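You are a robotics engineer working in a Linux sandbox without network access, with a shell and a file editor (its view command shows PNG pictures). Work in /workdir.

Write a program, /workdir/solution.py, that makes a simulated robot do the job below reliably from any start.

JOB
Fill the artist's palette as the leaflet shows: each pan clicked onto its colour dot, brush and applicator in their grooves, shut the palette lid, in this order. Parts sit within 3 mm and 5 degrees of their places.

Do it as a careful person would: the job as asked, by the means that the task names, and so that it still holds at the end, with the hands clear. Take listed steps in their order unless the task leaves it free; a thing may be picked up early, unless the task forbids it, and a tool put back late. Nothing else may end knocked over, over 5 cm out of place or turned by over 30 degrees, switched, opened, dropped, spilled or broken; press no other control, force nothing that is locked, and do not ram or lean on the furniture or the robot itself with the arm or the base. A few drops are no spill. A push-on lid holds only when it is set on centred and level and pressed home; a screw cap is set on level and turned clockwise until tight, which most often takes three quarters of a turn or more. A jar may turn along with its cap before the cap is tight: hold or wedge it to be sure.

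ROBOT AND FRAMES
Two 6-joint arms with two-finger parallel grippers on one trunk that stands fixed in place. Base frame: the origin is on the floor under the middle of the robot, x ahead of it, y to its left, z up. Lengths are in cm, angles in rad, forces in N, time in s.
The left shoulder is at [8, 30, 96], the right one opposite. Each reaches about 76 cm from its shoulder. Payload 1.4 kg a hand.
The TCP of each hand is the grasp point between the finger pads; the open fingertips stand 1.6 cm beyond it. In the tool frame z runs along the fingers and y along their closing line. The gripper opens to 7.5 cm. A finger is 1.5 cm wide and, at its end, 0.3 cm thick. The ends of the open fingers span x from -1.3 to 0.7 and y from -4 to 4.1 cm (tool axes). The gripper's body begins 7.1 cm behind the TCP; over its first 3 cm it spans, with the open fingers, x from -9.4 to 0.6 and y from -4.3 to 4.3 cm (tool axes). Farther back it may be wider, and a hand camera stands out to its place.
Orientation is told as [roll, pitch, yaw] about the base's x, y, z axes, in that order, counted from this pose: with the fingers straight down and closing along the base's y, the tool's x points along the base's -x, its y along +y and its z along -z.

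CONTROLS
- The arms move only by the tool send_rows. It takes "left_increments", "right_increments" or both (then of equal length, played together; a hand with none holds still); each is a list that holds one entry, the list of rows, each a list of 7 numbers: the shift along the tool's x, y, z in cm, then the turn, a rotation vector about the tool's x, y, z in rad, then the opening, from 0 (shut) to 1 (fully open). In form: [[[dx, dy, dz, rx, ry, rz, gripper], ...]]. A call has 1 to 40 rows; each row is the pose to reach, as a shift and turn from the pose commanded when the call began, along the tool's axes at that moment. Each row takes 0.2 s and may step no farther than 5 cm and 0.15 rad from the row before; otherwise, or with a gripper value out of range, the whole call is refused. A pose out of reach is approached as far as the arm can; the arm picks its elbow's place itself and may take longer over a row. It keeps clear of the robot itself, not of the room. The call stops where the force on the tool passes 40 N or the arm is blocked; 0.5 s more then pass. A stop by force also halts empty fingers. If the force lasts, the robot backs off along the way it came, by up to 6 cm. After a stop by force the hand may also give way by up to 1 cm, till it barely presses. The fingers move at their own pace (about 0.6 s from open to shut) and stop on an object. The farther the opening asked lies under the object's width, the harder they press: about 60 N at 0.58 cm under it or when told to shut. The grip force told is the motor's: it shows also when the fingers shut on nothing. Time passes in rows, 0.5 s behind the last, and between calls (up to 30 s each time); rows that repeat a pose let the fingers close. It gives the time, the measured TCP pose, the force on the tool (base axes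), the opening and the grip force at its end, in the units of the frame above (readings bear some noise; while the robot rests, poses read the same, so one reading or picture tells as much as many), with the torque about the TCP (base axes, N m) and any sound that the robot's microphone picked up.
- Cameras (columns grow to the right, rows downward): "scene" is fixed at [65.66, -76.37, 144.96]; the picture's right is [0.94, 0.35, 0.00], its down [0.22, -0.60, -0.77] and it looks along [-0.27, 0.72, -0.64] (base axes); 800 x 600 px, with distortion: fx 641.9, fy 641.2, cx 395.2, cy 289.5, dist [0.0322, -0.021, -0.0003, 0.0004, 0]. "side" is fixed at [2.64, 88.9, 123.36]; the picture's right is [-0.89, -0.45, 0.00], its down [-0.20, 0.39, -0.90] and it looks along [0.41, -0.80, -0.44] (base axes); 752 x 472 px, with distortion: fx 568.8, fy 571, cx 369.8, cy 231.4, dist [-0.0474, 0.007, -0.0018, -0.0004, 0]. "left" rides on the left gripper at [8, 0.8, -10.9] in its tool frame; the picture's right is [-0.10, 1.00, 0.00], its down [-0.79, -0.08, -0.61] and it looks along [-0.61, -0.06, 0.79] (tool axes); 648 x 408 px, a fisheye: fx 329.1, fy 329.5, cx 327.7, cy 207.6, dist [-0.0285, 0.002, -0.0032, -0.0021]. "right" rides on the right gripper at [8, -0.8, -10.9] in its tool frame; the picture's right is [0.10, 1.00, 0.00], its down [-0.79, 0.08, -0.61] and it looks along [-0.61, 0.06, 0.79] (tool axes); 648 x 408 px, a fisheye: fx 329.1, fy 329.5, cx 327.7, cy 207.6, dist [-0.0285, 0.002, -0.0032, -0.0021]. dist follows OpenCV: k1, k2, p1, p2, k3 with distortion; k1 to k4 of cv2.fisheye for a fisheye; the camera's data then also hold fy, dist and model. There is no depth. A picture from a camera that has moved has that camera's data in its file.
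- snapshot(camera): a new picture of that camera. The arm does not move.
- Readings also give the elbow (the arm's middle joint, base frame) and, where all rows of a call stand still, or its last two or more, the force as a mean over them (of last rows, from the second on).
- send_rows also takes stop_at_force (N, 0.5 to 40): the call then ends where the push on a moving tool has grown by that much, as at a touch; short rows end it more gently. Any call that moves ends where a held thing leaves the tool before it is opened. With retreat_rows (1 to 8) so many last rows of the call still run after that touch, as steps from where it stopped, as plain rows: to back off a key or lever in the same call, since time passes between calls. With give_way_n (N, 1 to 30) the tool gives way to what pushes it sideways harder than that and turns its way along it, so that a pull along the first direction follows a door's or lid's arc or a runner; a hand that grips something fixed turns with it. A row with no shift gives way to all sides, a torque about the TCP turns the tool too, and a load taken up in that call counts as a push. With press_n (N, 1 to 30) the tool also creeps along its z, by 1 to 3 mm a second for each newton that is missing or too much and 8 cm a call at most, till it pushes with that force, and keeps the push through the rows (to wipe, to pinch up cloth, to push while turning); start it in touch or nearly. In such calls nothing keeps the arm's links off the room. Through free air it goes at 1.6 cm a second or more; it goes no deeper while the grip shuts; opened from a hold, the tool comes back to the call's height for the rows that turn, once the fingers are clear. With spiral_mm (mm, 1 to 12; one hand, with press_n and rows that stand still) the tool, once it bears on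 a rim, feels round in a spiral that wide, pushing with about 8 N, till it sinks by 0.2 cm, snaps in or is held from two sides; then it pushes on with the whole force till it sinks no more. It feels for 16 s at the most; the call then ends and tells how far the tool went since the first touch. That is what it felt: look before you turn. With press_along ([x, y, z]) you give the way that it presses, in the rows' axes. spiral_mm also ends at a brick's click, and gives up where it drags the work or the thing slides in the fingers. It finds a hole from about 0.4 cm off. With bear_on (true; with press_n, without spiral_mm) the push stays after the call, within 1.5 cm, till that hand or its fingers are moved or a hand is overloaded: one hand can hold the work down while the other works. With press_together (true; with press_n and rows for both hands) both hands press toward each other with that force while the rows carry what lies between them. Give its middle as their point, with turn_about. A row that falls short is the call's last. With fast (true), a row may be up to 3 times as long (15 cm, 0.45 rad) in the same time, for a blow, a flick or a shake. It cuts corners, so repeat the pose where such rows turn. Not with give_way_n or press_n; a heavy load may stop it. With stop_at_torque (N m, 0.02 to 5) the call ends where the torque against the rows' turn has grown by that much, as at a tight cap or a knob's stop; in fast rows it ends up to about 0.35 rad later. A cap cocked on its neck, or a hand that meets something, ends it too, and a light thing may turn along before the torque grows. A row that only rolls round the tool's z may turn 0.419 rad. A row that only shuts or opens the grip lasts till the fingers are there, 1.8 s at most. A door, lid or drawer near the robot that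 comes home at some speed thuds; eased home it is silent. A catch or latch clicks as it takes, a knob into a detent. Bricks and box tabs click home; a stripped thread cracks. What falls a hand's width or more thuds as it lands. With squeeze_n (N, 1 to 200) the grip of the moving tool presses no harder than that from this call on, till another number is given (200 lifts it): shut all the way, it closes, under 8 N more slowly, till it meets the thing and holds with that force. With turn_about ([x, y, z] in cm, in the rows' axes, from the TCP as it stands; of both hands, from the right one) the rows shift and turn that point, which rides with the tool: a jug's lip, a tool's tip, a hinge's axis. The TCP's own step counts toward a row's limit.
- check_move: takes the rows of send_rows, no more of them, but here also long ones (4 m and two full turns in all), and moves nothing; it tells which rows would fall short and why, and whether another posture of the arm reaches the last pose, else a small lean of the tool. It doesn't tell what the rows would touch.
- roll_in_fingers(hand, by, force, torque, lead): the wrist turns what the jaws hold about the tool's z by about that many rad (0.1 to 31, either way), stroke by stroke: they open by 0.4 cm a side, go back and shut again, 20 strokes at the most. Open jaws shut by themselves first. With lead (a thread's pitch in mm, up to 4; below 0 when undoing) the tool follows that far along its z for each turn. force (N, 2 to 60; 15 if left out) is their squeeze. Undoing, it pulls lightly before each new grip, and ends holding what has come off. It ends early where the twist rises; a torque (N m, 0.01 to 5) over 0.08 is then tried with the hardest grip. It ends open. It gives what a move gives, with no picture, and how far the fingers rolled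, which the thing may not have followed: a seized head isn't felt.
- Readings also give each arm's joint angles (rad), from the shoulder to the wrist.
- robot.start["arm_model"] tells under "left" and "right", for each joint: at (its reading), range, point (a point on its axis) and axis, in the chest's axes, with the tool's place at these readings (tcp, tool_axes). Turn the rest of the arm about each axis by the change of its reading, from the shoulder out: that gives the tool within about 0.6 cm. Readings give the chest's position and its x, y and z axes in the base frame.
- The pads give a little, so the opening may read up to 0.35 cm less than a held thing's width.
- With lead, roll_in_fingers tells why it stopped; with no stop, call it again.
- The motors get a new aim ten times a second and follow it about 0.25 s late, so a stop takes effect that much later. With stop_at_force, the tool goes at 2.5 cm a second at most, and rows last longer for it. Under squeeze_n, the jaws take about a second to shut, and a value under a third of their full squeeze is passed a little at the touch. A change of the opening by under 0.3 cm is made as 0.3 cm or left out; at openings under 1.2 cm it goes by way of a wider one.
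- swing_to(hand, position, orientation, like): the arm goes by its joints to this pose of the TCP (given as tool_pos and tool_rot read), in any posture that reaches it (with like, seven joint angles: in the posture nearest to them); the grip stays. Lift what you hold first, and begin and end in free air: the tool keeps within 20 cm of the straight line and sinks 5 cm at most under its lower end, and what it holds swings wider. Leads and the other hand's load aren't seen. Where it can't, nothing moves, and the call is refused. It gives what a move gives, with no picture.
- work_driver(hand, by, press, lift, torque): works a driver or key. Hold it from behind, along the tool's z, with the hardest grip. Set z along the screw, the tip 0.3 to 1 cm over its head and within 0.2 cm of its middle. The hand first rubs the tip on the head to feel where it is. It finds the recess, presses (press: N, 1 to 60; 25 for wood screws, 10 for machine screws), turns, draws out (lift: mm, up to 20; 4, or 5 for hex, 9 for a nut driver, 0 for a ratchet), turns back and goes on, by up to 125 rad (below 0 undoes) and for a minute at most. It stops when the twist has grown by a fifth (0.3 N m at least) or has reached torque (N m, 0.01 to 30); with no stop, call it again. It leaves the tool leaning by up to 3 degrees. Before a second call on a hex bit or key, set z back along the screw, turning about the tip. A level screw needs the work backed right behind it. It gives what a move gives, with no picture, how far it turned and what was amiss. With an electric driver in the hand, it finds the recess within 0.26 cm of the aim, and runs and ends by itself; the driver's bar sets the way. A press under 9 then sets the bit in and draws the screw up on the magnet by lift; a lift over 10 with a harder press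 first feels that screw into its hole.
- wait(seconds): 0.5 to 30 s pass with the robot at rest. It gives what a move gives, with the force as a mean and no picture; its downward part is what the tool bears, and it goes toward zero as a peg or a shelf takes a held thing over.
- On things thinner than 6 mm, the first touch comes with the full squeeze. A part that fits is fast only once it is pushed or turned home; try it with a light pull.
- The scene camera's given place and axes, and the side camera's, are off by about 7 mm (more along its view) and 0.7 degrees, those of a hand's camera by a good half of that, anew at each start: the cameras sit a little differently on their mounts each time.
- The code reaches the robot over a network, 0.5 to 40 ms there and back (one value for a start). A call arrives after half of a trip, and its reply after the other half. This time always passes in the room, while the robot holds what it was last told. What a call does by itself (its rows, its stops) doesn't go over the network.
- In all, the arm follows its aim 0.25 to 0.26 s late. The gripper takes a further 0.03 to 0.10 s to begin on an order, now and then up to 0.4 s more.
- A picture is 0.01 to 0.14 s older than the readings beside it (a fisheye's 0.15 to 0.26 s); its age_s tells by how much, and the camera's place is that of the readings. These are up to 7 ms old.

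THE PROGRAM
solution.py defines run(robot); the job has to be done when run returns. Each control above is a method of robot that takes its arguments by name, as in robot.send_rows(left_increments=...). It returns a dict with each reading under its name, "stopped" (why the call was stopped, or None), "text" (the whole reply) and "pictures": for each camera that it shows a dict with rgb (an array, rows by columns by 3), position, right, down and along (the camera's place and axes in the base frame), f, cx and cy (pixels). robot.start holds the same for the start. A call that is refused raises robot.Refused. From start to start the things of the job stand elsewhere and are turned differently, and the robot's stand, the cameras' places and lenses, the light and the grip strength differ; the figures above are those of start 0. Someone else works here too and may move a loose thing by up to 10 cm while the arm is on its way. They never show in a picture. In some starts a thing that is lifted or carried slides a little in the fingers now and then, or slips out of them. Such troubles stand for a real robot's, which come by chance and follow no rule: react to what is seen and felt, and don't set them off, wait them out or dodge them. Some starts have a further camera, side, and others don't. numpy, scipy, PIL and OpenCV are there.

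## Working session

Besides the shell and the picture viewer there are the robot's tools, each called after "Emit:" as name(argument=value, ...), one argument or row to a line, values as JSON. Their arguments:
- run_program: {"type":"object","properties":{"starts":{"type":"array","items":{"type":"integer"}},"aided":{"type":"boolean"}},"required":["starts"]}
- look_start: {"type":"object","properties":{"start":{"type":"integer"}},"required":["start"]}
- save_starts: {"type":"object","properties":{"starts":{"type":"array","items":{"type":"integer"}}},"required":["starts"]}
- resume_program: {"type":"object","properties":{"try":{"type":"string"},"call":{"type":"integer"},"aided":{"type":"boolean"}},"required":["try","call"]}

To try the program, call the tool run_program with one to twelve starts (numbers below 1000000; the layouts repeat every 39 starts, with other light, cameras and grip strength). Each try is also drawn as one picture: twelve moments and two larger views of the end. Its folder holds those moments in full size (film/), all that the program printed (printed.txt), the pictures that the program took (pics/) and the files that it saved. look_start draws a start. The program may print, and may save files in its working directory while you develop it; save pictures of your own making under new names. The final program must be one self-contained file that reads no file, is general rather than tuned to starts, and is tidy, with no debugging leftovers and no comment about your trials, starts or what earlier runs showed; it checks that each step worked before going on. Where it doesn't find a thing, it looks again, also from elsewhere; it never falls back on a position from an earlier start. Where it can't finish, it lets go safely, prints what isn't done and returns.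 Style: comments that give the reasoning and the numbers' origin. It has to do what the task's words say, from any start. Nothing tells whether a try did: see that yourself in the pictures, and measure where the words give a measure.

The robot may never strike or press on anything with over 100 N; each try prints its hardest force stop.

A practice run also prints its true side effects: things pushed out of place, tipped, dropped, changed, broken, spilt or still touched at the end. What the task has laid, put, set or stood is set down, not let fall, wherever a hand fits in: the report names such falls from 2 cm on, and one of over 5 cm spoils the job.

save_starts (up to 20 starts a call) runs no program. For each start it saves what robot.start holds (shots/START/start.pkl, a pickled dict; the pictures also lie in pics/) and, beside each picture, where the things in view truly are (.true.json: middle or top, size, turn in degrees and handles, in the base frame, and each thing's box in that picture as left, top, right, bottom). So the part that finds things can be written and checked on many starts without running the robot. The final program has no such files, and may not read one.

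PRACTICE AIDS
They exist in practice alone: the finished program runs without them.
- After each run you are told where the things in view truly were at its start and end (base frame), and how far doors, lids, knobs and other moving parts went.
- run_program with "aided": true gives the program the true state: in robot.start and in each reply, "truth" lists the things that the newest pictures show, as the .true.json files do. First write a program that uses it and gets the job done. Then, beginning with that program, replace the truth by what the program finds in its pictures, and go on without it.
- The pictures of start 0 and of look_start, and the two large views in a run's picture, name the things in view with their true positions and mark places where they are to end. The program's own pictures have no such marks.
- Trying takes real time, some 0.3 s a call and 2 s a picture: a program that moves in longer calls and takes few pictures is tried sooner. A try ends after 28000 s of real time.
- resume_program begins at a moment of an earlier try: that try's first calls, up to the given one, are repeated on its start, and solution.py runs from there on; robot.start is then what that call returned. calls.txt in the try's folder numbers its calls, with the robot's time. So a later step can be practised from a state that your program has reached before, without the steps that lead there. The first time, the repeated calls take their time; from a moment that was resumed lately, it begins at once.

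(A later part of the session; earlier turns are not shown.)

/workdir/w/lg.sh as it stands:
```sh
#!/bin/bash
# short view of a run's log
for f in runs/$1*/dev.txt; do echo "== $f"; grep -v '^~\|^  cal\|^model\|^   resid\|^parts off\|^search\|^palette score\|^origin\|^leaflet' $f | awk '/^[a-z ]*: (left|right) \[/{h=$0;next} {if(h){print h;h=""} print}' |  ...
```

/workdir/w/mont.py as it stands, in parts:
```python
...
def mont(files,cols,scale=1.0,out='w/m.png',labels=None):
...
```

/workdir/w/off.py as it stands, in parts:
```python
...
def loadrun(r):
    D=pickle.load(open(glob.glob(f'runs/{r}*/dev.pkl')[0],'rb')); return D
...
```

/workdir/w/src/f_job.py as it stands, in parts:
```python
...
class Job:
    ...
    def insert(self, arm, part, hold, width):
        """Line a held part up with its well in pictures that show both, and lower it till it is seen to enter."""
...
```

Emit:
run_program(
  starts=[201,205,206,207,208,209,210,211,212,213,214,215],
  aided=true,
)

```text
start 201: the program ran to its end; ended at 1547 s after 702 calls; force stops 0; side effects: none; picture: runs/033_start201/film.png
truly, at the start (base frame, cm): palette brush middle [43.8, 36.4, 74.6], turned -128.0 degrees; shadow applicator middle [35.5, 28.9, 74.5], turned 107.0 degrees; cream eye shadow pan middle [35.4, 6.9, 74.5], turned 49.0 degrees; beige eye shadow pan middle [34.3, -7.4, 74.5], turned -168.0 degrees; orange eye shadow pan middle [50.8, 26.7, 74.5], turned 167.0 degrees; brown eye shadow pan middle [70.4, -15.9, 74.5], turned -92.0 degrees; pink eye shadow pan middle [53.2, -25.0, 74.5], turned -27.0 degrees; red eye shadow pan middle [38.4, 18.5, 74.5], turned 44.0 degrees; purple eye shadow pan middle [67.4, -23.4, 74.5], turned 82.0 degrees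; black eye shadow pan middle [64.6, 12.0, 74.5], turned -104.0 degrees; yellow eye shadow pan middle [40.1, -12.7, 74.5], turned -85.0 degrees; green eye shadow pan middle [65.2, 28.7, 74.5], turned 74.0 degrees; teal eye shadow pan middle [48.8, -12.6, 74.5], turned 79.0 degrees; blue eye shadow pan middle [55.1, 44.4, 74.5], turned 38.0 degrees; pink blusher pan middle [53.6, -12.9, 74.5], turned 87.0 degrees; orange blusher pan middle [35.7, -0.1, 74.5], turned 16.0 degrees
truly, at the end (base frame, cm): palette brush middle [45.1, 9.7, 75.5], turned -90.0 degrees; shadow applicator middle [45.2, -2.5, 75.4], turned -90.0 degrees; cream eye shadow pan middle [57.6, 14.9, 75.5], turned -176.0 degrees; beige eye shadow pan middle [57.6, 10.7, 75.5], turned -79.0 degrees; orange eye shadow pan middle [57.6, 6.5, 75.5], turned -177.0 degrees; brown eye shadow pan middle [57.6, 2.3, 75.5], turned -166.0 degrees; pink eye shadow pan middle [53.4, 14.9, 75.5], turned 108.0 degrees; red eye shadow pan middle [53.4, 10.7, 75.5], turned 133.0 degrees; purple eye shadow pan middle [53.4, 6.5, 75.5], turned -113.0 degrees; black eye shadow pan middle [53.4, 2.3, 75.5], turned 0.0 degrees; yellow eye shadow pan middle [49.2, 14.9, 75.5], turned -114.0 degrees; green eye shadow pan middle [49.2, 10.7, 75.5], turned 29.0 degrees; teal eye shadow pan middle [49.2, 6.5, 75.5], turned 163.0 degrees; blue eye shadow pan middle [49.2, 2.3, 75.5], turned -14.0 degrees; pink blusher pan middle [57.6, -3.6, 75.5], turned -90.0 degrees; orange blusher pan middle [53.4, -3.6, 75.5], turned -91.0 degrees
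truly, parts that move: palette lid turns from 0 (shut) to 130 (open) degrees: 130 at the start, 130 to 130 on the way, 130 at the end
The palette is filled and shut.

start 205: the program ran to its end; ended at 1514 s after 685 calls; force stops 0; side effects: none; picture: runs/033_start205/film.png
truly, at the start (base frame, cm): palette brush middle [51.0, 34.4, 74.6], turned 36.0 degrees; shadow applicator middle [34.7, 30.4, 74.5], turned -75.0 degrees; cream eye shadow pan middle [50.2, 26.5, 74.5], turned 175.0 degrees; beige eye shadow pan middle [35.4, -37.2, 74.5], turned -117.0 degrees; orange eye shadow pan middle [35.8, 45.6, 74.5], turned 140.0 degrees; brown eye shadow pan middle [46.5, -32.4, 74.5], turned -14.0 degrees; pink eye shadow pan middle [42.4, -18.9, 74.5], turned -142.0 degrees; red eye shadow pan middle [29.3, -12.2, 74.5], turned 140.0 degrees; purple eye shadow pan middle [66.0, -16.4, 74.5], turned -72.0 degrees; black eye shadow pan middle [28.9, 46.3, 74.5], turned 69.0 degrees; yellow eye shadow pan middle [48.3, -40.1, 74.5], turned -153.0 degrees; green eye shadow pan middle [60.7, 4.3, 74.5], turned 33.0 degrees; teal eye shadow pan middle [51.3, -22.1, 74.5], turned -136.0 degrees; blue eye shadow pan middle [24.6, 6.1, 74.5], turned -40.0 degrees; pink blusher pan middle [44.1, -26.7, 74.5], turned -149.0 degrees; orange blusher pan middle [33.7, -30.2, 74.5], turned 162.0 degrees
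truly, at the end (base frame, cm): palette brush middle [35.1, 4.6, 75.5], turned -90.0 degrees; shadow applicator middle [35.2, -7.6, 75.4], turned 90.0 degrees; cream eye shadow pan middle [47.6, 9.9, 75.5], turned 115.0 degrees; beige eye shadow pan middle [47.6, 5.7, 75.5], turned -176.0 degrees; orange eye shadow pan middle [47.6, 1.5, 75.5], turned 21.0 degrees; brown eye shadow pan middle [47.6, -2.7, 75.5], turned 91.0 degrees; pink eye shadow pan middle [43.4, 9.9, 75.5], turned 7.0 degrees; red eye shadow pan middle [43.4, 5.7, 75.5], turned 125.0 degrees; purple eye shadow pan middle [43.4, 1.5, 75.5], turned -116.0 degrees; black eye shadow pan middle [43.4, -2.7, 75.5], turned 145.0 degrees; yellow eye shadow pan middle [39.2, 9.9, 75.5], turned 161.0 degrees; green eye shadow pan middle [39.2, 5.7, 75.5], turned -5.0 degrees; teal eye shadow pan middle [39.2, 1.5, 75.5], turned -105.0 degrees; blue eye shadow pan middle [39.2, -2.7, 75.5], turned -55.0 degrees; pink blusher pan middle [47.6, -8.6, 75.5], turned 90.0 degrees; orange blusher pan middle [43.4, -8.6, 75.5], turned -90.0 degrees
The palette is filled and shut.

start 206: the program ran to its end; ended at 1819 s after 816 calls; force stops 1, the hardest at 40 N; side effects: none; picture: runs/033_start206/film.png
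truly, at the start (base frame, cm): palette brush middle [44.9, 40.8, 74.6], turned 8.0 degrees; shadow applicator middle [60.3, 36.9, 74.5], turned -92.0 degrees; cream eye shadow pan middle [43.3, 35.8, 74.5], turned 146.0 degrees; beige eye shadow pan middle [34.1, 1.3, 74.5], turned 56.0 degrees; orange eye shadow pan middle [56.1, 43.9, 74.5], turned -12.0 degrees; brown eye shadow pan middle [71.6, -26.5, 74.5], turned 119.0 degrees; pink eye shadow pan middle [61.0, -19.1, 74.5], turned 74.0 degrees; red eye shadow pan middle [65.3, 31.6, 74.5], turned -69.0 degrees; purple eye shadow pan middle [35.9, 9.7, 74.5], turned -132.0 degrees; black eye shadow pan middle [48.7, 53.8, 74.5], turned 86.0 degrees; yellow eye shadow pan middle [34.5, -19.7, 74.5], turned -4.0 degrees; green eye shadow pan middle [32.2, 40.8, 74.5], turned 3.0 degrees; teal eye shadow pan middle [48.1, -15.0, 74.5], turned -119.0 degrees; blue eye shadow pan middle [69.6, 18.3, 74.5], turned 5.0 degrees; pink blusher pan middle [66.3, -1.2, 74.5], turned 0.0 degrees; orange blusher pan middle [37.9, -12.3, 74.5], turned -18.0 degrees
truly, at the end (base frame, cm): palette brush middle [45.1, 19.5, 75.5], turned -90.0 degrees; shadow applicator middle [45.1, 7.4, 75.4], turned 90.0 degrees; cream eye shadow pan middle [57.5, 24.9, 75.5], turned 41.0 degrees; beige eye shadow pan middle [57.5, 20.7, 75.5], turned -4.0 degrees; orange eye shadow pan middle [57.5, 16.5, 75.5], turned -72.0 degrees; brown eye shadow pan middle [57.5, 12.3, 75.5], turned 59.0 degrees; pink eye shadow pan middle [53.3, 24.9, 75.5], turned 133.0 degrees; red eye shadow pan middle [53.3, 20.7, 75.5], turned -69.0 degrees; purple eye shadow pan middle [53.3, 16.5, 75.5], turned -132.0 degrees; black eye shadow pan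 middle [53.3, 12.3, 75.5], turned -20.0 degrees; yellow eye shadow pan middle [49.1, 24.9, 75.5], turned -48.0 degrees; green eye shadow pan middle [49.1, 20.7, 75.5], turned -27.0 degrees; teal eye shadow pan middle [49.1, 16.5, 75.5], turned -73.0 degrees; blue eye shadow pan middle [49.1, 12.3, 75.5], turned -24.0 degrees; pink blusher pan middle [57.5, 6.4, 75.5], turned -90.0 degrees; orange blusher pan middle [53.3, 6.4, 75.5], turned 90.0 degrees
brown blusher: the left arm did not get there: stopped in row 5 (left hand): the force on the tool passed its limit at 40 N (the readings are from after the stop); the commanded pose is now the measured one
applicator: the fingers are 0.0 cm apart, not 1.1
The palette is filled and shut.

start 207: the program ran to its end; ended at 1550 s after 717 calls; force stops 0; side effects: none; picture: runs/033_start207/film.png
truly, at the start (base frame, cm): palette brush middle [51.1, 30.8, 74.6], turned -15.0 degrees; shadow applicator middle [55.1, 42.5, 74.5], turned 102.0 degrees; cream eye shadow pan middle [60.2, 41.5, 74.5], turned 43.0 degrees; beige eye shadow pan middle [68.1, -6.1, 74.5], turned 94.0 degrees; orange eye shadow pan middle [43.7, 43.0, 74.5], turned 163.0 degrees; brown eye shadow pan middle [55.8, -30.0, 74.5], turned 131.0 degrees; pink eye shadow pan middle [46.2, -8.9, 74.5], turned -91.0 degrees; red eye shadow pan middle [38.9, 35.8, 74.5], turned -158.0 degrees; purple eye shadow pan middle [37.8, -12.4, 74.5], turned -53.0 degrees; black eye shadow pan middle [51.7, 50.8, 74.5], turned -63.0 degrees; yellow eye shadow pan middle [39.6, -26.6, 74.5], turned 41.0 degrees; green eye shadow pan middle [63.9, 27.2, 74.5], turned 158.0 degrees; teal eye shadow pan middle [54.6, -13.5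, 74.5], turned 63.0 degrees; blue eye shadow pan middle [36.2, 17.6, 74.5], turned 130.0 degrees; pink blusher pan middle [46.5, -29.6, 74.5], turned -143.0 degrees; orange blusher pan middle [61.3, -37.1, 74.5], turned -61.0 degrees
truly, at the end (base frame, cm): palette brush middle [45.2, 14.5, 75.5], turned -90.0 degrees; shadow applicator middle [45.3, 2.4, 75.4], turned -90.0 degrees; cream eye shadow pan middle [57.6, 19.8, 75.5], turned 12.0 degrees; beige eye shadow pan middle [57.6, 15.6, 75.5], turned -107.0 degrees; orange eye shadow pan middle [57.6, 11.4, 75.5], turned -108.0 degrees; brown eye shadow pan middle [57.6, 7.2, 75.5], turned -171.0 degrees; pink eye shadow pan middle [53.4, 19.8, 75.5], turned 150.0 degrees; red eye shadow pan middle [53.4, 15.6, 75.5], turned 83.0 degrees; purple eye shadow pan middle [53.4, 11.4, 75.5], turned 127.0 degrees; black eye shadow pan middle [53.4, 7.2, 75.5], turned 102.0 degrees; yellow eye shadow pan middle [49.2, 19.8, 75.5], turned 101.0 degrees; green eye shadow pan middle [49.2, 15.6, 75.5], turned 97.0 degrees; teal eye shadow pan middle [49.2, 11.4, 75.5], turned 139.0 degrees; blue eye shadow pan middle [49.2, 7.2, 75.5], turned -170.0 degrees; pink blusher pan middle [57.6, 1.3, 75.5], turned 90.0 degrees; orange blusher pan middle [53.4, 1.3, 75.5], turned 90.0 degrees
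The palette is filled and shut.

start 208: the program ran to its end; ended at 1202 s after 582 calls; force stops 0; side effects: none; picture: runs/033_start208/film.png
truly, at the start (base frame, cm): palette brush middle [30.4, 36.8, 74.6], turned -39.0 degrees; shadow applicator middle [22.1, 21.1, 74.5], turned -144.0 degrees; cream eye shadow pan middle [18.6, 10.5, 74.5], turned -97.0 degrees; beige eye shadow pan middle [23.3, -31.0, 74.5], turned -123.0 degrees; orange eye shadow pan middle [21.7, -11.7, 74.5], turned -34.0 degrees; brown eye shadow pan middle [31.4, -26.8, 74.5], turned -160.0 degrees; pink eye shadow pan middle [21.3, -36.0, 74.5], turned -70.0 degrees; red eye shadow pan middle [38.8, 14.4, 74.5], turned -34.0 degrees; purple eye shadow pan middle [47.0, -40.9, 74.5], turned 13.0 degrees; black eye shadow pan middle [28.4, 22.1, 74.5], turned 4.0 degrees; yellow eye shadow pan middle [49.1, -48.0, 74.5], turned -156.0 degrees; green eye shadow pan middle [19.2, 1.1, 74.5], turned -56.0 degrees; teal eye shadow pan middle [21.2, -22.3, 74.5], turned 113.0 degrees; blue eye shadow pan middle [25.5, 27.5, 74.5], turned 78.0 degrees; pink blusher pan middle [29.5, -35.2, 74.5], turned -122.0 degrees; orange blusher pan middle [27.0, -52.7, 74.5], turned -49.0 degrees
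truly, at the end (base frame, cm): palette brush middle [30.1, -0.4, 75.5], turned -90.0 degrees; shadow applicator middle [30.1, -12.5, 75.4], turned 91.0 degrees; cream eye shadow pan middle [42.4, 4.9, 75.5], turned 157.0 degrees; beige eye shadow pan middle [42.4, 0.7, 75.5], turned 27.0 degrees; orange eye shadow pan middle [42.4, -3.5, 75.5], turned 40.0 degrees; brown eye shadow pan middle [42.5, -7.7, 75.5], turned -113.0 degrees; pink eye shadow pan middle [38.2, 4.9, 75.5], turned -68.0 degrees; red eye shadow pan middle [38.2, 0.7, 75.5], turned -49.0 degrees; purple eye shadow pan middle [38.2, -3.5, 75.5], turned 73.0 degrees; black eye shadow pan middle [38.3, -7.7, 75.5], turned 51.0 degrees; yellow eye shadow pan middle [34.0, 4.9, 75.5], turned -96.0 degrees; green eye shadow pan middle [34.0, 0.7, 75.5], turned -56.0 degrees; teal eye shadow pan middle [34.0, -3.5, 75.5], turned -172.0 degrees; blue eye shadow pan middle [34.1, -7.7, 75.5], turned 109.0 degrees; pink blusher pan middle [42.5, -13.6, 75.5], turned 90.0 degrees; orange blusher pan middle [38.3, -13.6, 75.5], turned 90.0 degrees
The palette is filled and shut.

start 209: the program ran to its end; ended at 1762 s after 821 calls; force stops 0; side effects: none; picture: runs/033_start209/film.png
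truly, at the start (base frame, cm): palette brush middle [52.3, 36.7, 74.6], turned -70.0 degrees; shadow applicator middle [47.3, 53.6, 74.5], turned -134.0 degrees; cream eye shadow pan middle [33.5, 36.3, 74.5], turned -125.0 degrees; beige eye shadow pan middle [37.1, 3.3, 74.5], turned 129.0 degrees; orange eye shadow pan middle [61.3, 27.6, 74.5], turned -35.0 degrees; brown eye shadow pan middle [57.2, -29.6, 74.5], turned 30.0 degrees; pink eye shadow pan middle [50.4, -20.7, 74.5], turned -129.0 degrees; red eye shadow pan middle [44.0, 32.0, 74.5], turned -90.0 degrees; purple eye shadow pan middle [64.0, -13.4, 74.5], turned -121.0 degrees; black eye shadow pan middle [60.8, 33.3, 74.5], turned 160.0 degrees; yellow eye shadow pan middle [36.0, 12.7, 74.5], turned -61.0 degrees; green eye shadow pan middle [35.7, 18.2, 74.5], turned 84.0 degrees; teal eye shadow pan middle [50.2, -28.7, 74.5], turned 97.0 degrees; blue eye shadow pan middle [32.3, 7.0, 74.5], turned -86.0 degrees; pink blusher pan middle [38.2, -20.6, 74.5], turned -8.0 degrees; orange blusher pan middle [56.5, -11.1, 74.5], turned -86.0 degrees
truly, at the end (base frame, cm): palette brush middle [45.2, 14.7, 75.5], turned -90.0 degrees; shadow applicator middle [45.2, 2.5, 75.4], turned 91.0 degrees; cream eye shadow pan middle [57.6, 19.9, 75.5], turned -35.0 degrees; beige eye shadow pan middle [57.6, 15.7, 75.5], turned 39.0 degrees; orange eye shadow pan middle [57.6, 11.5, 75.5], turned 71.0 degrees; brown eye shadow pan middle [57.6, 7.3, 75.5], turned -90.0 degrees; pink eye shadow pan middle [53.4, 19.9, 75.5], turned -10.0 degrees; red eye shadow pan middle [53.4, 15.7, 75.5], turned 180.0 degrees; purple eye shadow pan middle [53.4, 11.5, 75.5], turned 164.0 degrees; black eye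 shadow pan middle [53.4, 7.3, 75.5], turned -95.0 degrees; yellow eye shadow pan middle [49.2, 19.9, 75.5], turned -47.0 degrees; green eye shadow pan middle [49.2, 15.7, 75.5], turned 85.0 degrees; teal eye shadow pan middle [49.2, 11.5, 75.5], turned 158.0 degrees; blue eye shadow pan middle [49.2, 7.3, 75.5], turned -131.0 degrees; pink blusher pan middle [57.6, 1.4, 75.5], turned 90.0 degrees; orange blusher pan middle [53.4, 1.4, 75.5], turned 90.0 degrees
pink blusher: the left arm did not get there: stopped in row 10 (left hand): the arm was blocked (hand on something outside); the commanded pose is now the measured one
applicator: it has not gone home
The palette is filled and shut.

start 210: the program ran to its end; ended at 1464 s after 680 calls; force stops 0; side effects: none; picture: runs/033_start210/film.png
truly, at the start (base frame, cm): palette brush middle [57.8, 34.9, 74.6], turned -16.0 degrees; shadow applicator middle [48.2, 40.0, 74.5], turned 74.0 degrees; cream eye shadow pan middle [35.0, 32.6, 74.5], turned -76.0 degrees; beige eye shadow pan middle [33.1, -17.5, 74.5], turned -148.0 degrees; orange eye shadow pan middle [36.5, 3.9, 74.5], turned 172.0 degrees; brown eye shadow pan middle [47.4, -28.3, 74.5], turned -172.0 degrees; pink eye shadow pan middle [33.4, -0.9, 74.5], turned -81.0 degrees; red eye shadow pan middle [60.6, 46.9, 74.5], turned -143.0 degrees; purple eye shadow pan middle [62.9, -27.8, 74.5], turned -1.0 degrees; black eye shadow pan middle [37.6, 43.0, 74.5], turned 108.0 degrees; yellow eye shadow pan middle [49.2, -39.9, 74.5], turned 110.0 degrees; green eye shadow pan middle [47.1, 23.1, 74.5], turned -26.0 degrees; teal eye shadow pan middle [32.9, -31.4, 74.5], turned -166.0 degrees; blue eye shadow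 pan middle [34.8, -6.8, 74.5], turned -72.0 degrees; pink blusher pan middle [57.7, -44.3, 74.5], turned 78.0 degrees; orange blusher pan middle [41.9, -21.2, 74.5], turned 87.0 degrees
truly, at the end (base frame, cm): palette brush middle [45.2, 4.3, 75.5], turned -90.0 degrees; shadow applicator middle [45.2, -7.8, 75.4], turned -90.0 degrees; cream eye shadow pan middle [57.6, 9.7, 75.5], turned 14.0 degrees; beige eye shadow pan middle [57.6, 5.5, 75.5], turned -118.0 degrees; orange eye shadow pan middle [57.6, 1.3, 75.5], turned -174.0 degrees; brown eye shadow pan middle [57.6, -2.9, 75.5], turned 38.0 degrees; pink eye shadow pan middle [53.4, 9.7, 75.5], turned 55.0 degrees; red eye shadow pan middle [53.4, 5.5, 75.5], turned 52.0 degrees; purple eye shadow pan middle [53.4, 1.3, 75.5], turned 30.0 degrees; black eye shadow pan middle [53.4, -2.9, 75.5], turned -177.0 degrees; yellow eye shadow pan middle [49.2, 9.7, 75.5], turned 3.0 degrees; green eye shadow pan middle [49.2, 5.5, 75.5], turned 34.0 degrees; teal eye shadow pan middle [49.2, 1.3, 75.5], turned -17.0 degrees; blue eye shadow pan middle [49.2, -2.9, 75.5], turned 18.0 degrees; pink blusher pan middle [57.6, -8.8, 75.5], turned -90.0 degrees; orange blusher pan middle [53.4, -8.8, 75.5], turned -90.0 degrees
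The palette is filled and shut.

start 211: the program ran to its end; ended at 1461 s after 673 calls; force stops 0; side effects: none; picture: runs/033_start211/film.png
truly, at the start (base frame, cm): palette brush middle [57.6, 56.7, 74.6], turned 77.0 degrees; shadow applicator middle [48.6, 46.1, 74.5], turned 61.0 degrees; cream eye shadow pan middle [37.7, 36.4, 74.5], turned 171.0 degrees; beige eye shadow pan middle [46.8, -4.7, 74.5], turned -109.0 degrees; orange eye shadow pan middle [43.2, 37.3, 74.5], turned 146.0 degrees; brown eye shadow pan middle [71.6, -22.1, 74.5], turned -96.0 degrees; pink eye shadow pan middle [46.2, -14.5, 74.5], turned 26.0 degrees; red eye shadow pan middle [29.1, 16.8, 74.5], turned 10.0 degrees; purple eye shadow pan middle [63.9, -23.7, 74.5], turned 88.0 degrees; black eye shadow pan middle [30.2, 52.2, 74.5], turned -37.0 degrees; yellow eye shadow pan middle [64.7, -13.1, 74.5], turned 144.0 degrees; green eye shadow pan middle [42.2, 46.9, 74.5], turned -92.0 degrees; teal eye shadow pan middle [38.4, -7.0, 74.5], turned 134.0 degrees; blue eye shadow pan middle [55.4, 36.3, 74.5], turned -30.0 degrees; pink blusher pan middle [57.3, -10.0, 74.5], turned 127.0 degrees; orange blusher pan middle [39.8, -17.6, 74.5], turned 169.0 degrees
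truly, at the end (base frame, cm): palette brush middle [40.2, 19.4, 75.5], turned -90.0 degrees; shadow applicator middle [40.1, 7.5, 75.4], turned -90.0 degrees; cream eye shadow pan middle [52.5, 24.9, 75.5], turned 126.0 degrees; beige eye shadow pan middle [52.5, 20.7, 75.5], turned 86.0 degrees; orange eye shadow pan middle [52.6, 16.5, 75.5], turned 56.0 degrees; brown eye shadow pan middle [52.6, 12.3, 75.5], turned -113.0 degrees; pink eye shadow pan middle [48.3, 24.9, 75.5], turned 102.0 degrees; red eye shadow pan middle [48.3, 20.7, 75.5], turned 24.0 degrees; purple eye shadow pan middle [48.4, 16.5, 75.5], turned 147.0 degrees; black eye shadow pan middle [48.4, 12.3, 75.5], turned -140.0 degrees; yellow eye shadow pan middle [44.1, 24.9, 75.5], turned -157.0 degrees; green eye shadow pan middle [44.1, 20.7, 75.5], turned -137.0 degrees; teal eye shadow pan middle [44.2, 16.5, 75.5], turned -134.0 degrees; blue eye shadow pan middle [44.2, 12.3, 75.5], turned 30.0 degrees; pink blusher pan middle [52.6, 6.4, 75.5], turned -90.0 degrees; orange blusher pan middle [48.4, 6.4, 75.5], turned -90.0 degrees
The palette is filled and shut.

start 212: the program ran to its end; ended at 1452 s after 667 calls; force stops 0; side effects: none; picture: runs/033_start212/film.png
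truly, at the start (base frame, cm): palette brush middle [36.8, 42.3, 74.6], turned 135.0 degrees; shadow applicator middle [27.8, 14.1, 74.5], turned 44.0 degrees; cream eye shadow pan middle [55.8, 38.1, 74.5], turned -30.0 degrees; beige eye shadow pan middle [33.3, -27.9, 74.5], turned -78.0 degrees; orange eye shadow pan middle [22.6, 21.6, 74.5], turned 63.0 degrees; brown eye shadow pan middle [31.2, -8.5, 74.5], turned -148.0 degrees; pink eye shadow pan middle [53.1, -21.8, 74.5], turned 62.0 degrees; red eye shadow pan middle [41.5, 34.0, 74.5], turned -94.0 degrees; purple eye shadow pan middle [24.4, -7.2, 74.5], turned -108.0 degrees; black eye shadow pan middle [26.4, 27.7, 74.5], turned -80.0 degrees; yellow eye shadow pan middle [40.3, -10.7, 74.5], turned 116.0 degrees; green eye shadow pan middle [47.0, 37.1, 74.5], turned 46.0 degrees; teal eye shadow pan middle [46.7, -4.6, 74.5], turned -171.0 degrees; blue eye shadow pan middle [26.0, 44.5, 74.5], turned -124.0 degrees; pink blusher pan middle [25.5, -21.5, 74.5], turned 90.0 degrees; orange blusher pan middle [59.3, -20.8, 74.5], turned 135.0 degrees
truly, at the end (base frame, cm): palette brush middle [35.2, 19.7, 75.5], turned -90.0 degrees; shadow applicator middle [35.2, 7.4, 75.4], turned -90.0 degrees; cream eye shadow pan middle [47.6, 24.9, 75.5], turned -149.0 degrees; beige eye shadow pan middle [47.6, 20.7, 75.5], turned -19.0 degrees; orange eye shadow pan middle [47.6, 16.5, 75.5], turned 17.0 degrees; brown eye shadow pan middle [47.6, 12.3, 75.5], turned -148.0 degrees; pink eye shadow pan middle [43.4, 24.9, 75.5], turned -179.0 degrees; red eye shadow pan middle [43.4, 20.7, 75.5], turned -125.0 degrees; purple eye shadow pan middle [43.4, 16.5, 75.5], turned -79.0 degrees; black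 eye shadow pan middle [43.4, 12.3, 75.5], turned -84.0 degrees; yellow eye shadow pan middle [39.2, 24.9, 75.5], turned -94.0 degrees; green eye shadow pan middle [39.2, 20.7, 75.5], turned 2.0 degrees; teal eye shadow pan middle [39.2, 16.5, 75.5], turned -51.0 degrees; blue eye shadow pan middle [39.2, 12.3, 75.5], turned 161.0 degrees; pink blusher pan middle [47.6, 6.4, 75.5], turned -90.0 degrees; orange blusher pan middle [43.4, 6.4, 75.5], turned -89.0 degrees
The palette is filled and shut.

start 213: the program ran to its end; ended at 1372 s after 644 calls; force stops 0; side effects: none; picture: runs/033_start213/film.png
truly, at the start (base frame, cm): palette brush middle [30.8, 30.6, 74.6], turned 67.0 degrees; shadow applicator middle [50.8, 31.9, 74.5], turned 54.0 degrees; cream eye shadow pan middle [24.4, 12.3, 74.5], turned -35.0 degrees; beige eye shadow pan middle [64.4, -5.3, 74.5], turned 39.0 degrees; orange eye shadow pan middle [42.7, 29.5, 74.5], turned 167.0 degrees; brown eye shadow pan middle [35.5, -29.0, 74.5], turned 62.0 degrees; pink eye shadow pan middle [33.6, -34.0, 74.5], turned 25.0 degrees; red eye shadow pan middle [30.1, 40.6, 74.5], turned -82.0 degrees; purple eye shadow pan middle [57.5, -23.0, 74.5], turned 161.0 degrees; black eye shadow pan middle [39.1, 34.1, 74.5], turned 3.0 degrees; yellow eye shadow pan middle [23.3, 0.4, 74.5], turned -116.0 degrees; green eye shadow pan middle [34.7, 54.1, 74.5], turned 157.0 degrees; teal eye shadow pan middle [25.1, -11.1, 74.5], turned -119.0 degrees; blue eye shadow pan middle [40.3, 52.2, 74.5], turned 29.0 degrees; pink blusher pan middle [31.1, -19.6, 74.5], turned 167.0 degrees; orange blusher pan middle [70.8, -6.2, 74.5], turned 121.0 degrees
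truly, at the end (base frame, cm): palette brush middle [35.0, 14.6, 75.8], turned -90.0 degrees; shadow applicator middle [35.0, 2.4, 75.7], turned -90.0 degrees; cream eye shadow pan middle [47.3, 19.8, 75.5], turned -50.0 degrees; beige eye shadow pan middle [47.3, 15.6, 75.5], turned 68.0 degrees; orange eye shadow pan middle [47.3, 11.4, 75.5], turned 106.0 degrees; brown eye shadow pan middle [47.3, 7.2, 75.5], turned -14.0 degrees; pink eye shadow pan middle [43.1, 19.8, 75.6], turned 145.0 degrees; red eye shadow pan middle [43.1, 15.6, 75.6], turned -141.0 degrees; purple eye shadow pan middle [43.1, 11.4, 75.6], turned 176.0 degrees; black eye shadow pan middle [43.2, 7.2, 75.6], turned -42.0 degrees; yellow eye shadow pan middle [38.9, 19.8, 75.7], turned -72.0 degrees; green eye shadow pan middle [38.9, 15.6, 75.7], turned 127.0 degrees; teal eye shadow pan middle [38.9, 11.4, 75.7], turned -89.0 degrees; blue eye shadow pan middle [39.0, 7.2, 75.7], turned -17.0 degrees; pink blusher pan middle [47.4, 1.3, 75.5], turned -90.0 degrees; orange blusher pan middle [43.2, 1.3, 75.6], turned -90.0 degrees
The palette is filled and shut.

start 214: the program ran to its end; ended at 1556 s after 713 calls; force stops 0; side effects: none; picture: runs/033_start214/film.png
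truly, at the start (base frame, cm): palette brush middle [57.3, 50.6, 74.6], turned -159.0 degrees; shadow applicator middle [64.7, 24.4, 74.5], turned 101.0 degrees; cream eye shadow pan middle [42.4, 44.7, 74.5], turned 51.0 degrees; beige eye shadow pan middle [47.4, -22.4, 74.5], turned 34.0 degrees; orange eye shadow pan middle [51.6, 32.8, 74.5], turned 159.0 degrees; brown eye shadow pan middle [47.5, -35.6, 74.5], turned 26.0 degrees; pink eye shadow pan middle [46.8, 23.8, 74.5], turned -145.0 degrees; red eye shadow pan middle [38.7, 35.9, 74.5], turned 52.0 degrees; purple eye shadow pan middle [54.2, -30.2, 74.5], turned 131.0 degrees; black eye shadow pan middle [57.2, 26.5, 74.5], turned 127.0 degrees; yellow eye shadow pan middle [71.2, -14.9, 74.5], turned 158.0 degrees; green eye shadow pan middle [34.8, 25.5, 74.5], turned -113.0 degrees; teal eye shadow pan middle [41.4, -27.6, 74.5], turned 130.0 degrees; blue eye shadow pan middle [64.1, 34.9, 74.5], turned -3.0 degrees; pink blusher pan middle [54.5, -21.0, 74.5], turned -162.0 degrees; orange blusher pan middle [43.5, -16.5, 74.5], turned 93.0 degrees
truly, at the end (base frame, cm): palette brush middle [45.2, 9.6, 75.5], turned -90.0 degrees; shadow applicator middle [45.2, -2.5, 75.4], turned -90.0 degrees; cream eye shadow pan middle [57.6, 14.9, 75.5], turned -115.0 degrees; beige eye shadow pan middle [57.6, 10.7, 75.5], turned -12.0 degrees; orange eye shadow pan middle [57.6, 6.5, 75.5], turned 174.0 degrees; brown eye shadow pan middle [57.6, 2.3, 75.5], turned -5.0 degrees; pink eye shadow pan middle [53.4, 14.9, 75.5], turned 155.0 degrees; red eye shadow pan middle [53.4, 10.7, 75.5], turned -70.0 degrees; purple eye shadow pan middle [53.4, 6.5, 75.5], turned -155.0 degrees; black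 eye shadow pan middle [53.4, 2.3, 75.5], turned -54.0 degrees; yellow eye shadow pan middle [49.2, 14.9, 75.5], turned -140.0 degrees; green eye shadow pan middle [49.2, 10.7, 75.5], turned -143.0 degrees; teal eye shadow pan middle [49.2, 6.5, 75.5], turned -65.0 degrees; blue eye shadow pan middle [49.2, 2.3, 75.5], turned 101.0 degrees; pink blusher pan middle [57.6, -3.6, 75.5], turned 90.0 degrees; orange blusher pan middle [53.4, -3.6, 75.5], turned -90.0 degrees
The palette is filled and shut.

start 215: the program ran to its end; ended at 1484 s after 676 calls; force stops 0; side effects: none; picture: runs/033_start215/film.png
truly, at the start (base frame, cm): palette brush middle [59.0, 23.5, 74.6], turned -172.0 degrees; shadow applicator middle [37.5, 34.7, 74.5], turned -34.0 degrees; cream eye shadow pan middle [46.8, 42.4, 74.5], turned 35.0 degrees; beige eye shadow pan middle [34.0, -0.3, 74.5], turned -169.0 degrees; orange eye shadow pan middle [42.9, 47.8, 74.5], turned 105.0 degrees; brown eye shadow pan middle [37.5, -42.9, 74.5], turned -156.0 degrees; pink eye shadow pan middle [36.6, 15.3, 74.5], turned -44.0 degrees; red eye shadow pan middle [35.5, 27.4, 74.5], turned -129.0 degrees; purple eye shadow pan middle [74.8, -19.7, 74.5], turned -119.0 degrees; black eye shadow pan middle [45.3, 31.0, 74.5], turned -70.0 degrees; yellow eye shadow pan middle [67.5, -28.6, 74.5], turned 89.0 degrees; green eye shadow pan middle [52.1, 35.2, 74.5], turned -62.0 degrees; teal eye shadow pan middle [53.8, -42.9, 74.5], turned -157.0 degrees; blue eye shadow pan middle [60.0, 39.9, 74.5], turned -154.0 degrees; pink blusher pan middle [59.8, -45.7, 74.5], turned -82.0 degrees; orange blusher pan middle [54.7, -35.3, 74.5], turned 59.0 degrees
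truly, at the end (base frame, cm): palette brush middle [45.1, 4.7, 75.5], turned -90.0 degrees; shadow applicator middle [45.0, -7.6, 75.4], turned 90.0 degrees; cream eye shadow pan middle [57.5, 9.9, 75.5], turned -75.0 degrees; beige eye shadow pan middle [57.5, 5.7, 75.5], turned 147.0 degrees; orange eye shadow pan middle [57.5, 1.5, 75.5], turned 0.0 degrees; brown eye shadow pan middle [57.5, -2.7, 75.5], turned 24.0 degrees; pink eye shadow pan middle [53.3, 9.9, 75.5], turned 63.0 degrees; red eye shadow pan middle [53.3, 5.7, 75.5], turned -38.0 degrees; purple eye shadow pan middle [53.3, 1.5, 75.5], turned 15.0 degrees; black eye shadow pan middle [53.3, -2.7, 75.5], turned -101.0 degrees; yellow eye shadow pan middle [49.1, 9.9, 75.5], turned 150.0 degrees; green eye shadow pan middle [49.1, 5.7, 75.5], turned -16.0 degrees; teal eye shadow pan middle [49.1, 1.5, 75.5], turned -141.0 degrees; blue eye shadow pan middle [49.1, -2.7, 75.5], turned 25.0 degrees; pink blusher pan middle [57.5, -8.6, 75.5], turned 89.0 degrees; orange blusher pan middle [53.3, -8.6, 75.5], turned -90.0 degrees
The palette is filled and shut.
```

```bash
cd /workdir; python - <<'E'
import sys,glob; sys.path.insert(0,'w')
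from mont import *
sel=[]
for r in ('033_start201','033_start213'):
    F=sorted(glob.glob(f'runs/{r}/pics/*.png'),key=lambda f:int(f.split('/')[-1].split('_')[0])); sel+=F[-3:]
mont([cv2.resize(cv2.imread(f),(640,440)) for f in sel],3,0.8,labels=[f[9:17]+f.split('/')[-1][:-4] for f in sel])
E
w/lg.sh 033_start213 190 60; tail -8 runs/033_start201/dev.txt | cut -c1-150
```

```text
== runs/033_start213/dev.txt
beige pan: left [-19.   0.] tilt -3 skew 0.00 to home t=248
  spot moved [-0.42  0.62  0.    0.  ] [vs truth [ 0.03 -0.03  0.05] tilt 0]
yellow pan: left [-20. -20.] tilt 0 skew 0.00 to home t=754
  bearing at -0.18 [vs truth [ 0.07 -0.05 -0.13] tilt 0]
green pan: left [-9. 34.] tilt 0 skew 0.00 to home t=788
  bearing at -0.18 [vs truth [ 0.12 -0.08 -0.23] tilt 1]
teal pan: left [-18. -31.] tilt 0 skew 0.00 to home t=837
  bearing at -0.13 [vs truth [-0.06 -0.03 -0.28] tilt 1]
  held at [-0.07  0.06  0.5  -0.  ] share 0.67 inhand [-0.08 -0.    0.   -0.  ] model [ 0.01  0.01 -0.17] [vs truth [-0.12  0.01 -0.15] tilt 1]
blue pan: left [-3. 33.] tilt 0 skew 0.00 to home t=895
  bearing at -0.08 [vs truth [-0.05 -0.03 -0.33] tilt 3]
  held at [-0.08  0.11  0.5  -0.  ] share 0.80 inhand [ 0.02  0.    0.   -0.  ] model [ 0.04  0.08 -0.16] [vs truth [-0.03 -0.04 -0.25] tilt 3]
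  bearing at -0.04 [vs truth [-0.03 -0.08 -0.19] tilt 4]
  held at [-0.19 -0.02  0.5  -0.  ] share 0.80 inhand [-0.01  0.   -0.    0.  ] model [ 0.01  0.03 -0.14] [vs truth [-0.04 -0.07 -0.15] tilt 4]
  bearing at -0.16 [vs truth [-0.06 -0.08 -0.11] tilt 3]
brush: left [-13.  10.] tilt 0 skew 0.00 to home t=1009
  released after 2: err [0.01 0.12 0.   0.02] share 0.46 [vs truth [ 0.07 -0.03 -0.3 ] a1.1 tilt 1]
  stick proud 0.05 [vs truth [ 0.06 -0.15 -0.3 ] a0.0 tilt 2]
applicator: left [ 8. 12.] tilt 3 skew -0.00 to home t=1264
  bearing at -0.07 [vs truth [-0.01 -0.05 -0.39] a-0.0 tilt 0]
  held at [ 0.03  0.04  0.5  -0.03] share 35.67 inhand [-0.04  0.    0.    0.  ] model [ 0.09  0.04 -0.24] [vs truth [-0.01 -0.01 -0.33] a-0.0 tilt 0]
  stick proud 0.12 [vs truth [ 0.06 -0.05 -0.33] a0.0 tilt 1]
inspect brush [0.   0.12 0.   0.  ] 45.1
inspect applicator [0.   0.04 0.   0.  ] 46.0
lid 130 to 70: right [ 17.61 -19.83  11.53   1.39   1.56   0.29]
  clasp 71.8 score 0.43
lid 71 to 10: left [ 2.79  0.53 15.1  -0.67  0.87 -1.79]
HEARD thud t=1365.2
  clasp 0.5 score 0.38
END t=1372 real=1096 done 17 pictures 124
  clasp 70.5 score 0.80
~  rival 36.2 0.02
lid 70 to 10: left [ 2.49  0.26 14.72 -0.35  0.82 -1.82]
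HEARD thud t=1541.2
~  picture 125 t=1541 real=1216
  clasp -0.8 score 0.35
~  rival -3.0 0.00
END t=1547 real=1220 done 17 pictures 126
```

View /workdir/w/m.png

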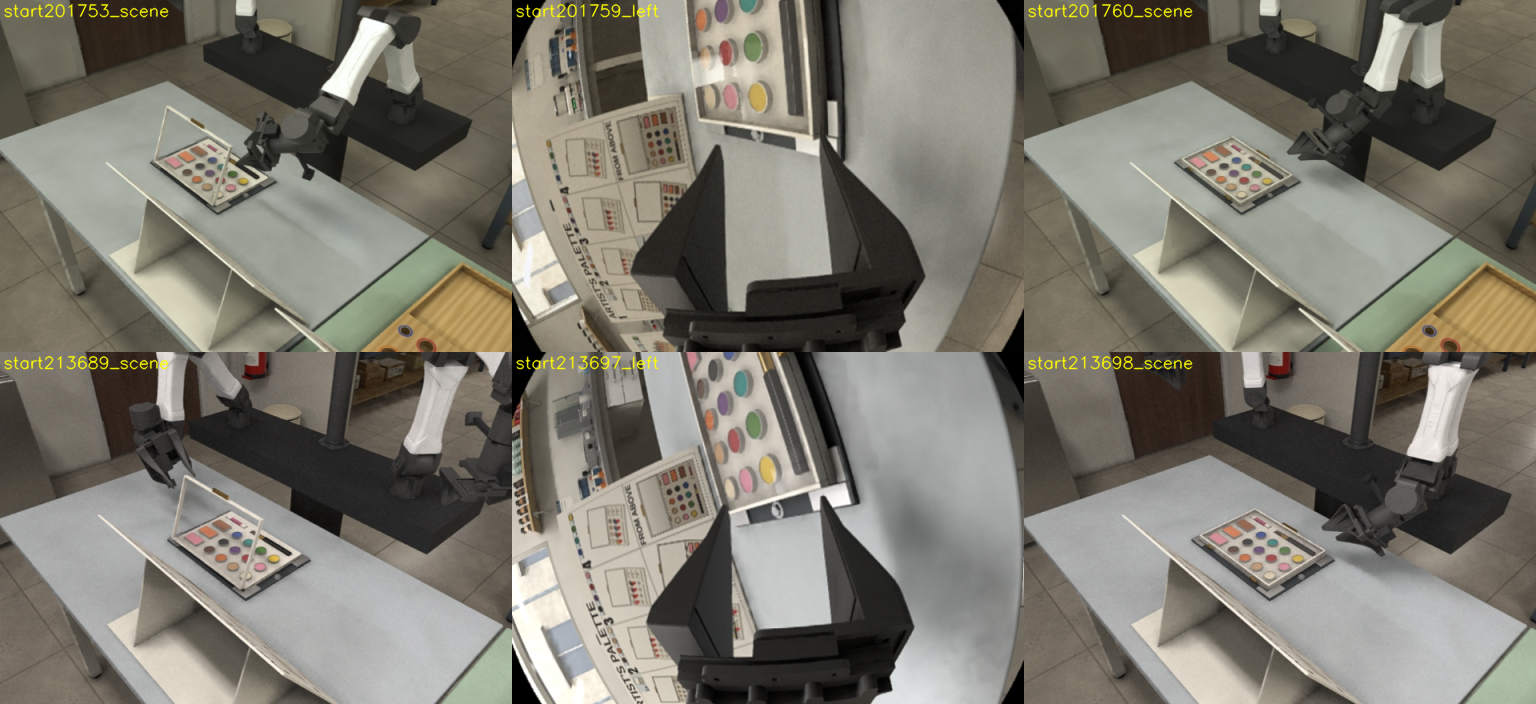

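```bash
cd /workdir; python - <<'E'
import sys; sys.path.insert(0,'w')
from off import *
D=loadrun('033_start213'); last=None
for k,L in enumerate(D['log']):
    t=L['truth']; v=[t.get(n+' eye shadow pan') for n in ('cream','pink','black')]
    if all(v) and k>45:
        s=' '.join(str(np.array(x[0]))+str(x[2]) for x in v)
        if s!=last: print(k,L['side'],round(L['t']),L['load']>0,L['pose'].round(2),s)
        last=s
E
grep -n -B1 -A22 "^black pan\|^~black pan" runs/033_start213/dev.txt | cut -c1-190 | head -60
```

```text
46 left 552 True [-0.06  0.02  0.72 -0.26  0.    0.  ] [47.4 19.9 75.5]1 [43.4 19.7 76.2]0 [39.1 34.1 74.5]0
47 left 567 True [-0.08  0.08  0.83 -0.26  0.    0.  ] [47.4 19.9 75.5]1 [43.3 19.8 76.4]0 [39.1 34.1 74.5]0
48 left 570 True [-0.08  0.08 -0.14 -0.26  0.    0.  ] [47.4 19.9 75.5]1 [43.2 19.8 75.7]0 [39.1 34.1 74.5]0
49 left 574 False [-0.08  0.08  3.   -0.26  0.    0.  ] [47.4 19.9 75.5]1 [43.2 19.8 75.7]1 [39.1 34.1 74.5]0
50 left 589 False [-13.27  20.87   1.9    0.52   0.     0.  ] [47.4 19.9 75.5]1 [43.2 19.8 75.6]1 [39.1 34.1 74.5]0
61 left 710 True [ -0.03 -12.58   0.69  -0.52   0.     0.  ] [47.4 19.9 75.5]1 [43.2 19.8 75.6]1 [43.4  7.1 76.4]1
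62 left 726 True [ -0.15 -12.43   0.82  -0.52   0.     0.  ] [47.4 19.9 75.5]1 [43.2 19.8 75.6]1 [43.2  7.3 76.5]1
63 left 738 True [ -0.14 -12.43   0.83  -0.52   0.     0.  ] [47.4 19.9 75.5]1 [43.2 19.8 75.6]1 [43.3  7.2 76.4]0
64 left 741 True [ -0.14 -12.43  -0.04  -0.52   0.     0.  ] [47.4 19.9 75.5]1 [43.2 19.8 75.6]1 [43.3  7.2 75.8]0
65 left 745 False [ -0.14 -12.43   3.    -0.52   0.     0.  ] [47.4 19.9 75.5]1 [43.2 19.8 75.6]1 [43.3  7.2 75.7]1
66 left 759 False [-19.94 -19.51   1.9   -1.05   0.     0.  ] [47.4 19.9 75.5]1 [43.2 19.8 75.6]1 [43.3  7.2 75.6]1
75 left 828 False [-4.43 -4.07  3.   -0.52  0.    0.  ] [47.3 19.9 75.5]1 [43.1 19.8 75.6]1 [43.3  7.2 75.6]1
89 left 971 True [ -4.29 -12.65  -0.18  -0.53   0.     0.  ] [47.3 19.8 75.9]1 [43.1 19.8 75.9]1 [43.3  7.2 75.6]1
90 left 988 True [ -4.24 -12.61   0.62  -0.54   0.     0.  ] [47.3 19.9 75.5]1 [43.1 19.8 75.6]1 [43.3  7.2 75.6]1
91 left 990 True [ -4.24 -12.61  -0.21  -0.54   0.     0.  ] [47.3 19.9 75.7]1 [43.1 19.8 75.7]1 [43.3  7.2 75.6]1
92 left 994 False [ -4.24 -12.61   3.    -0.54   0.     0.  ] [47.3 19.9 75.5]1 [43.1 19.8 75.6]1 [43.3  7.2 75.6]1
103 right 1149 True [  0.05 -18.53   0.03   1.58   0.05  -0.  ] [47.3 19.8 75.7]1 [43.1 19.8 75.8]1 [43.3  7.2 75.6]1
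104 right 1153 False [  0.05 -18.53   3.     1.58   0.05  -0.  ] [47.3 19.9 75.5]1 [43.1 19.8 75.6]1 [43.2  7.2 75.6]1
105 right 1170 False [  8.95 -31.34   1.9   -0.68   0.05   0.  ] [47.3 19.8 75.5]1 [43.1 19.8 75.6]1 [43.2  7.2 75.6]1
108 right 1208 True [ -4.23 -18.6    0.26   1.57   0.05   0.  ] [47.3 19.8 75.9]1 [43.1 19.8 75.9]1 [43.2  7.2 75.6]1
109 right 1212 False [ -4.23 -18.6    3.     1.57   0.05   0.  ] [47.3 19.8 75.5]1 [43.1 19.8 75.6]1 [43.2  7.2 75.6]1
301-~  push 16 heard snap
302:black pan: left [-4. 14.] tilt 0 skew 0.00 to home t=633
303-~  settle err [-0.06 -0.02 -0.17  0.2 ] lag [ 0.13  0.48 -0.44  0.21  0.22  0.29]
304-~  picture 60 t=696 real=556
305-~  spot moved [-0.13  0.05  0.    0.  ] [vs truth [-0.18  0.01  0.05] tilt 0]
306-~  settle err [ 0.12  0.02 -0.   -0.14] lag [ 0.05  0.22  0.02 -0.03  0.03  0.07]
307-~  gripped gap 2.47 miss [-0.04 -0.   -0.21]
308-~  settle err [-0.03  0.03  0.1   0.01] lag [ 0.05  0.74 -0.74  0.44  0.07  0.09]
309-~  picture 61 t=710 real=565
310-~  palette share 0.89 0.92
311-~  held at [ 0.08 -0.12  0.76 -0.  ] share 0.50 inhand [0.19 0.   0.   0.  ] model [-0.05 -0.05 -0.14] [vs truth [-0.07 -0.07 -0.19] tilt 1]
312-~  settle err [-0.07 -0.11  0.02  0.  ] lag [ 0.17  0.84 -0.87  0.54  0.    0.21]
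313-~  settle err [ 0.08  0.02  0.02 -0.11] lag [ 0.14  0.3  -0.01 -0.24  0.07  0.07]
314-~  settle err [ 0.15 -0.06  0.07 -0.11] lag [ 0.21  0.37  0.09 -0.05  0.34  0.02]
315-~  settle err [-0.08  0.04 -0.02  0.23] lag [ 0.11  0.7  -0.58  0.36  0.1   0.16]
316-~  settle err [-0.1   0.04  0.01  0.23] lag [ 0.19  1.09 -1.33  0.78  0.31  0.46]
317-~  picture 62 t=726 real=576
318-~  palette share 0.88 0.89
319-~  held at [-0.1   0.04  0.8  -0.  ] share 0.53 inhand [ 0.01 -0.   -0.    0.  ] model [-0.06 -0.05 -0.14] [vs truth [-0.05 -0.11 -0.25] tilt 1]
320-~  settle err [ 0.15 -0.07  0.01 -0.51] lag [ 0.14  0.36 -0.47 -0.08  0.1  -0.1 ]
321-~  settle err [ 0.13 -0.09  0.19  0.28] lag [ 0.17  0.39 -0.04 -0.3   0.24  0.22]
322-~  settle err [ 0.08 -0.01 -0.02 -0.23] lag [ 0.17  0.62 -0.48  0.27  0.28 -0.01]
323-~  settle err [-0.   -0.02 -0.01  0.06] lag [ 0.09  0.43 -0.16  0.04  0.04 -0.03]
324-~  picture 63 t=738 real=585
```

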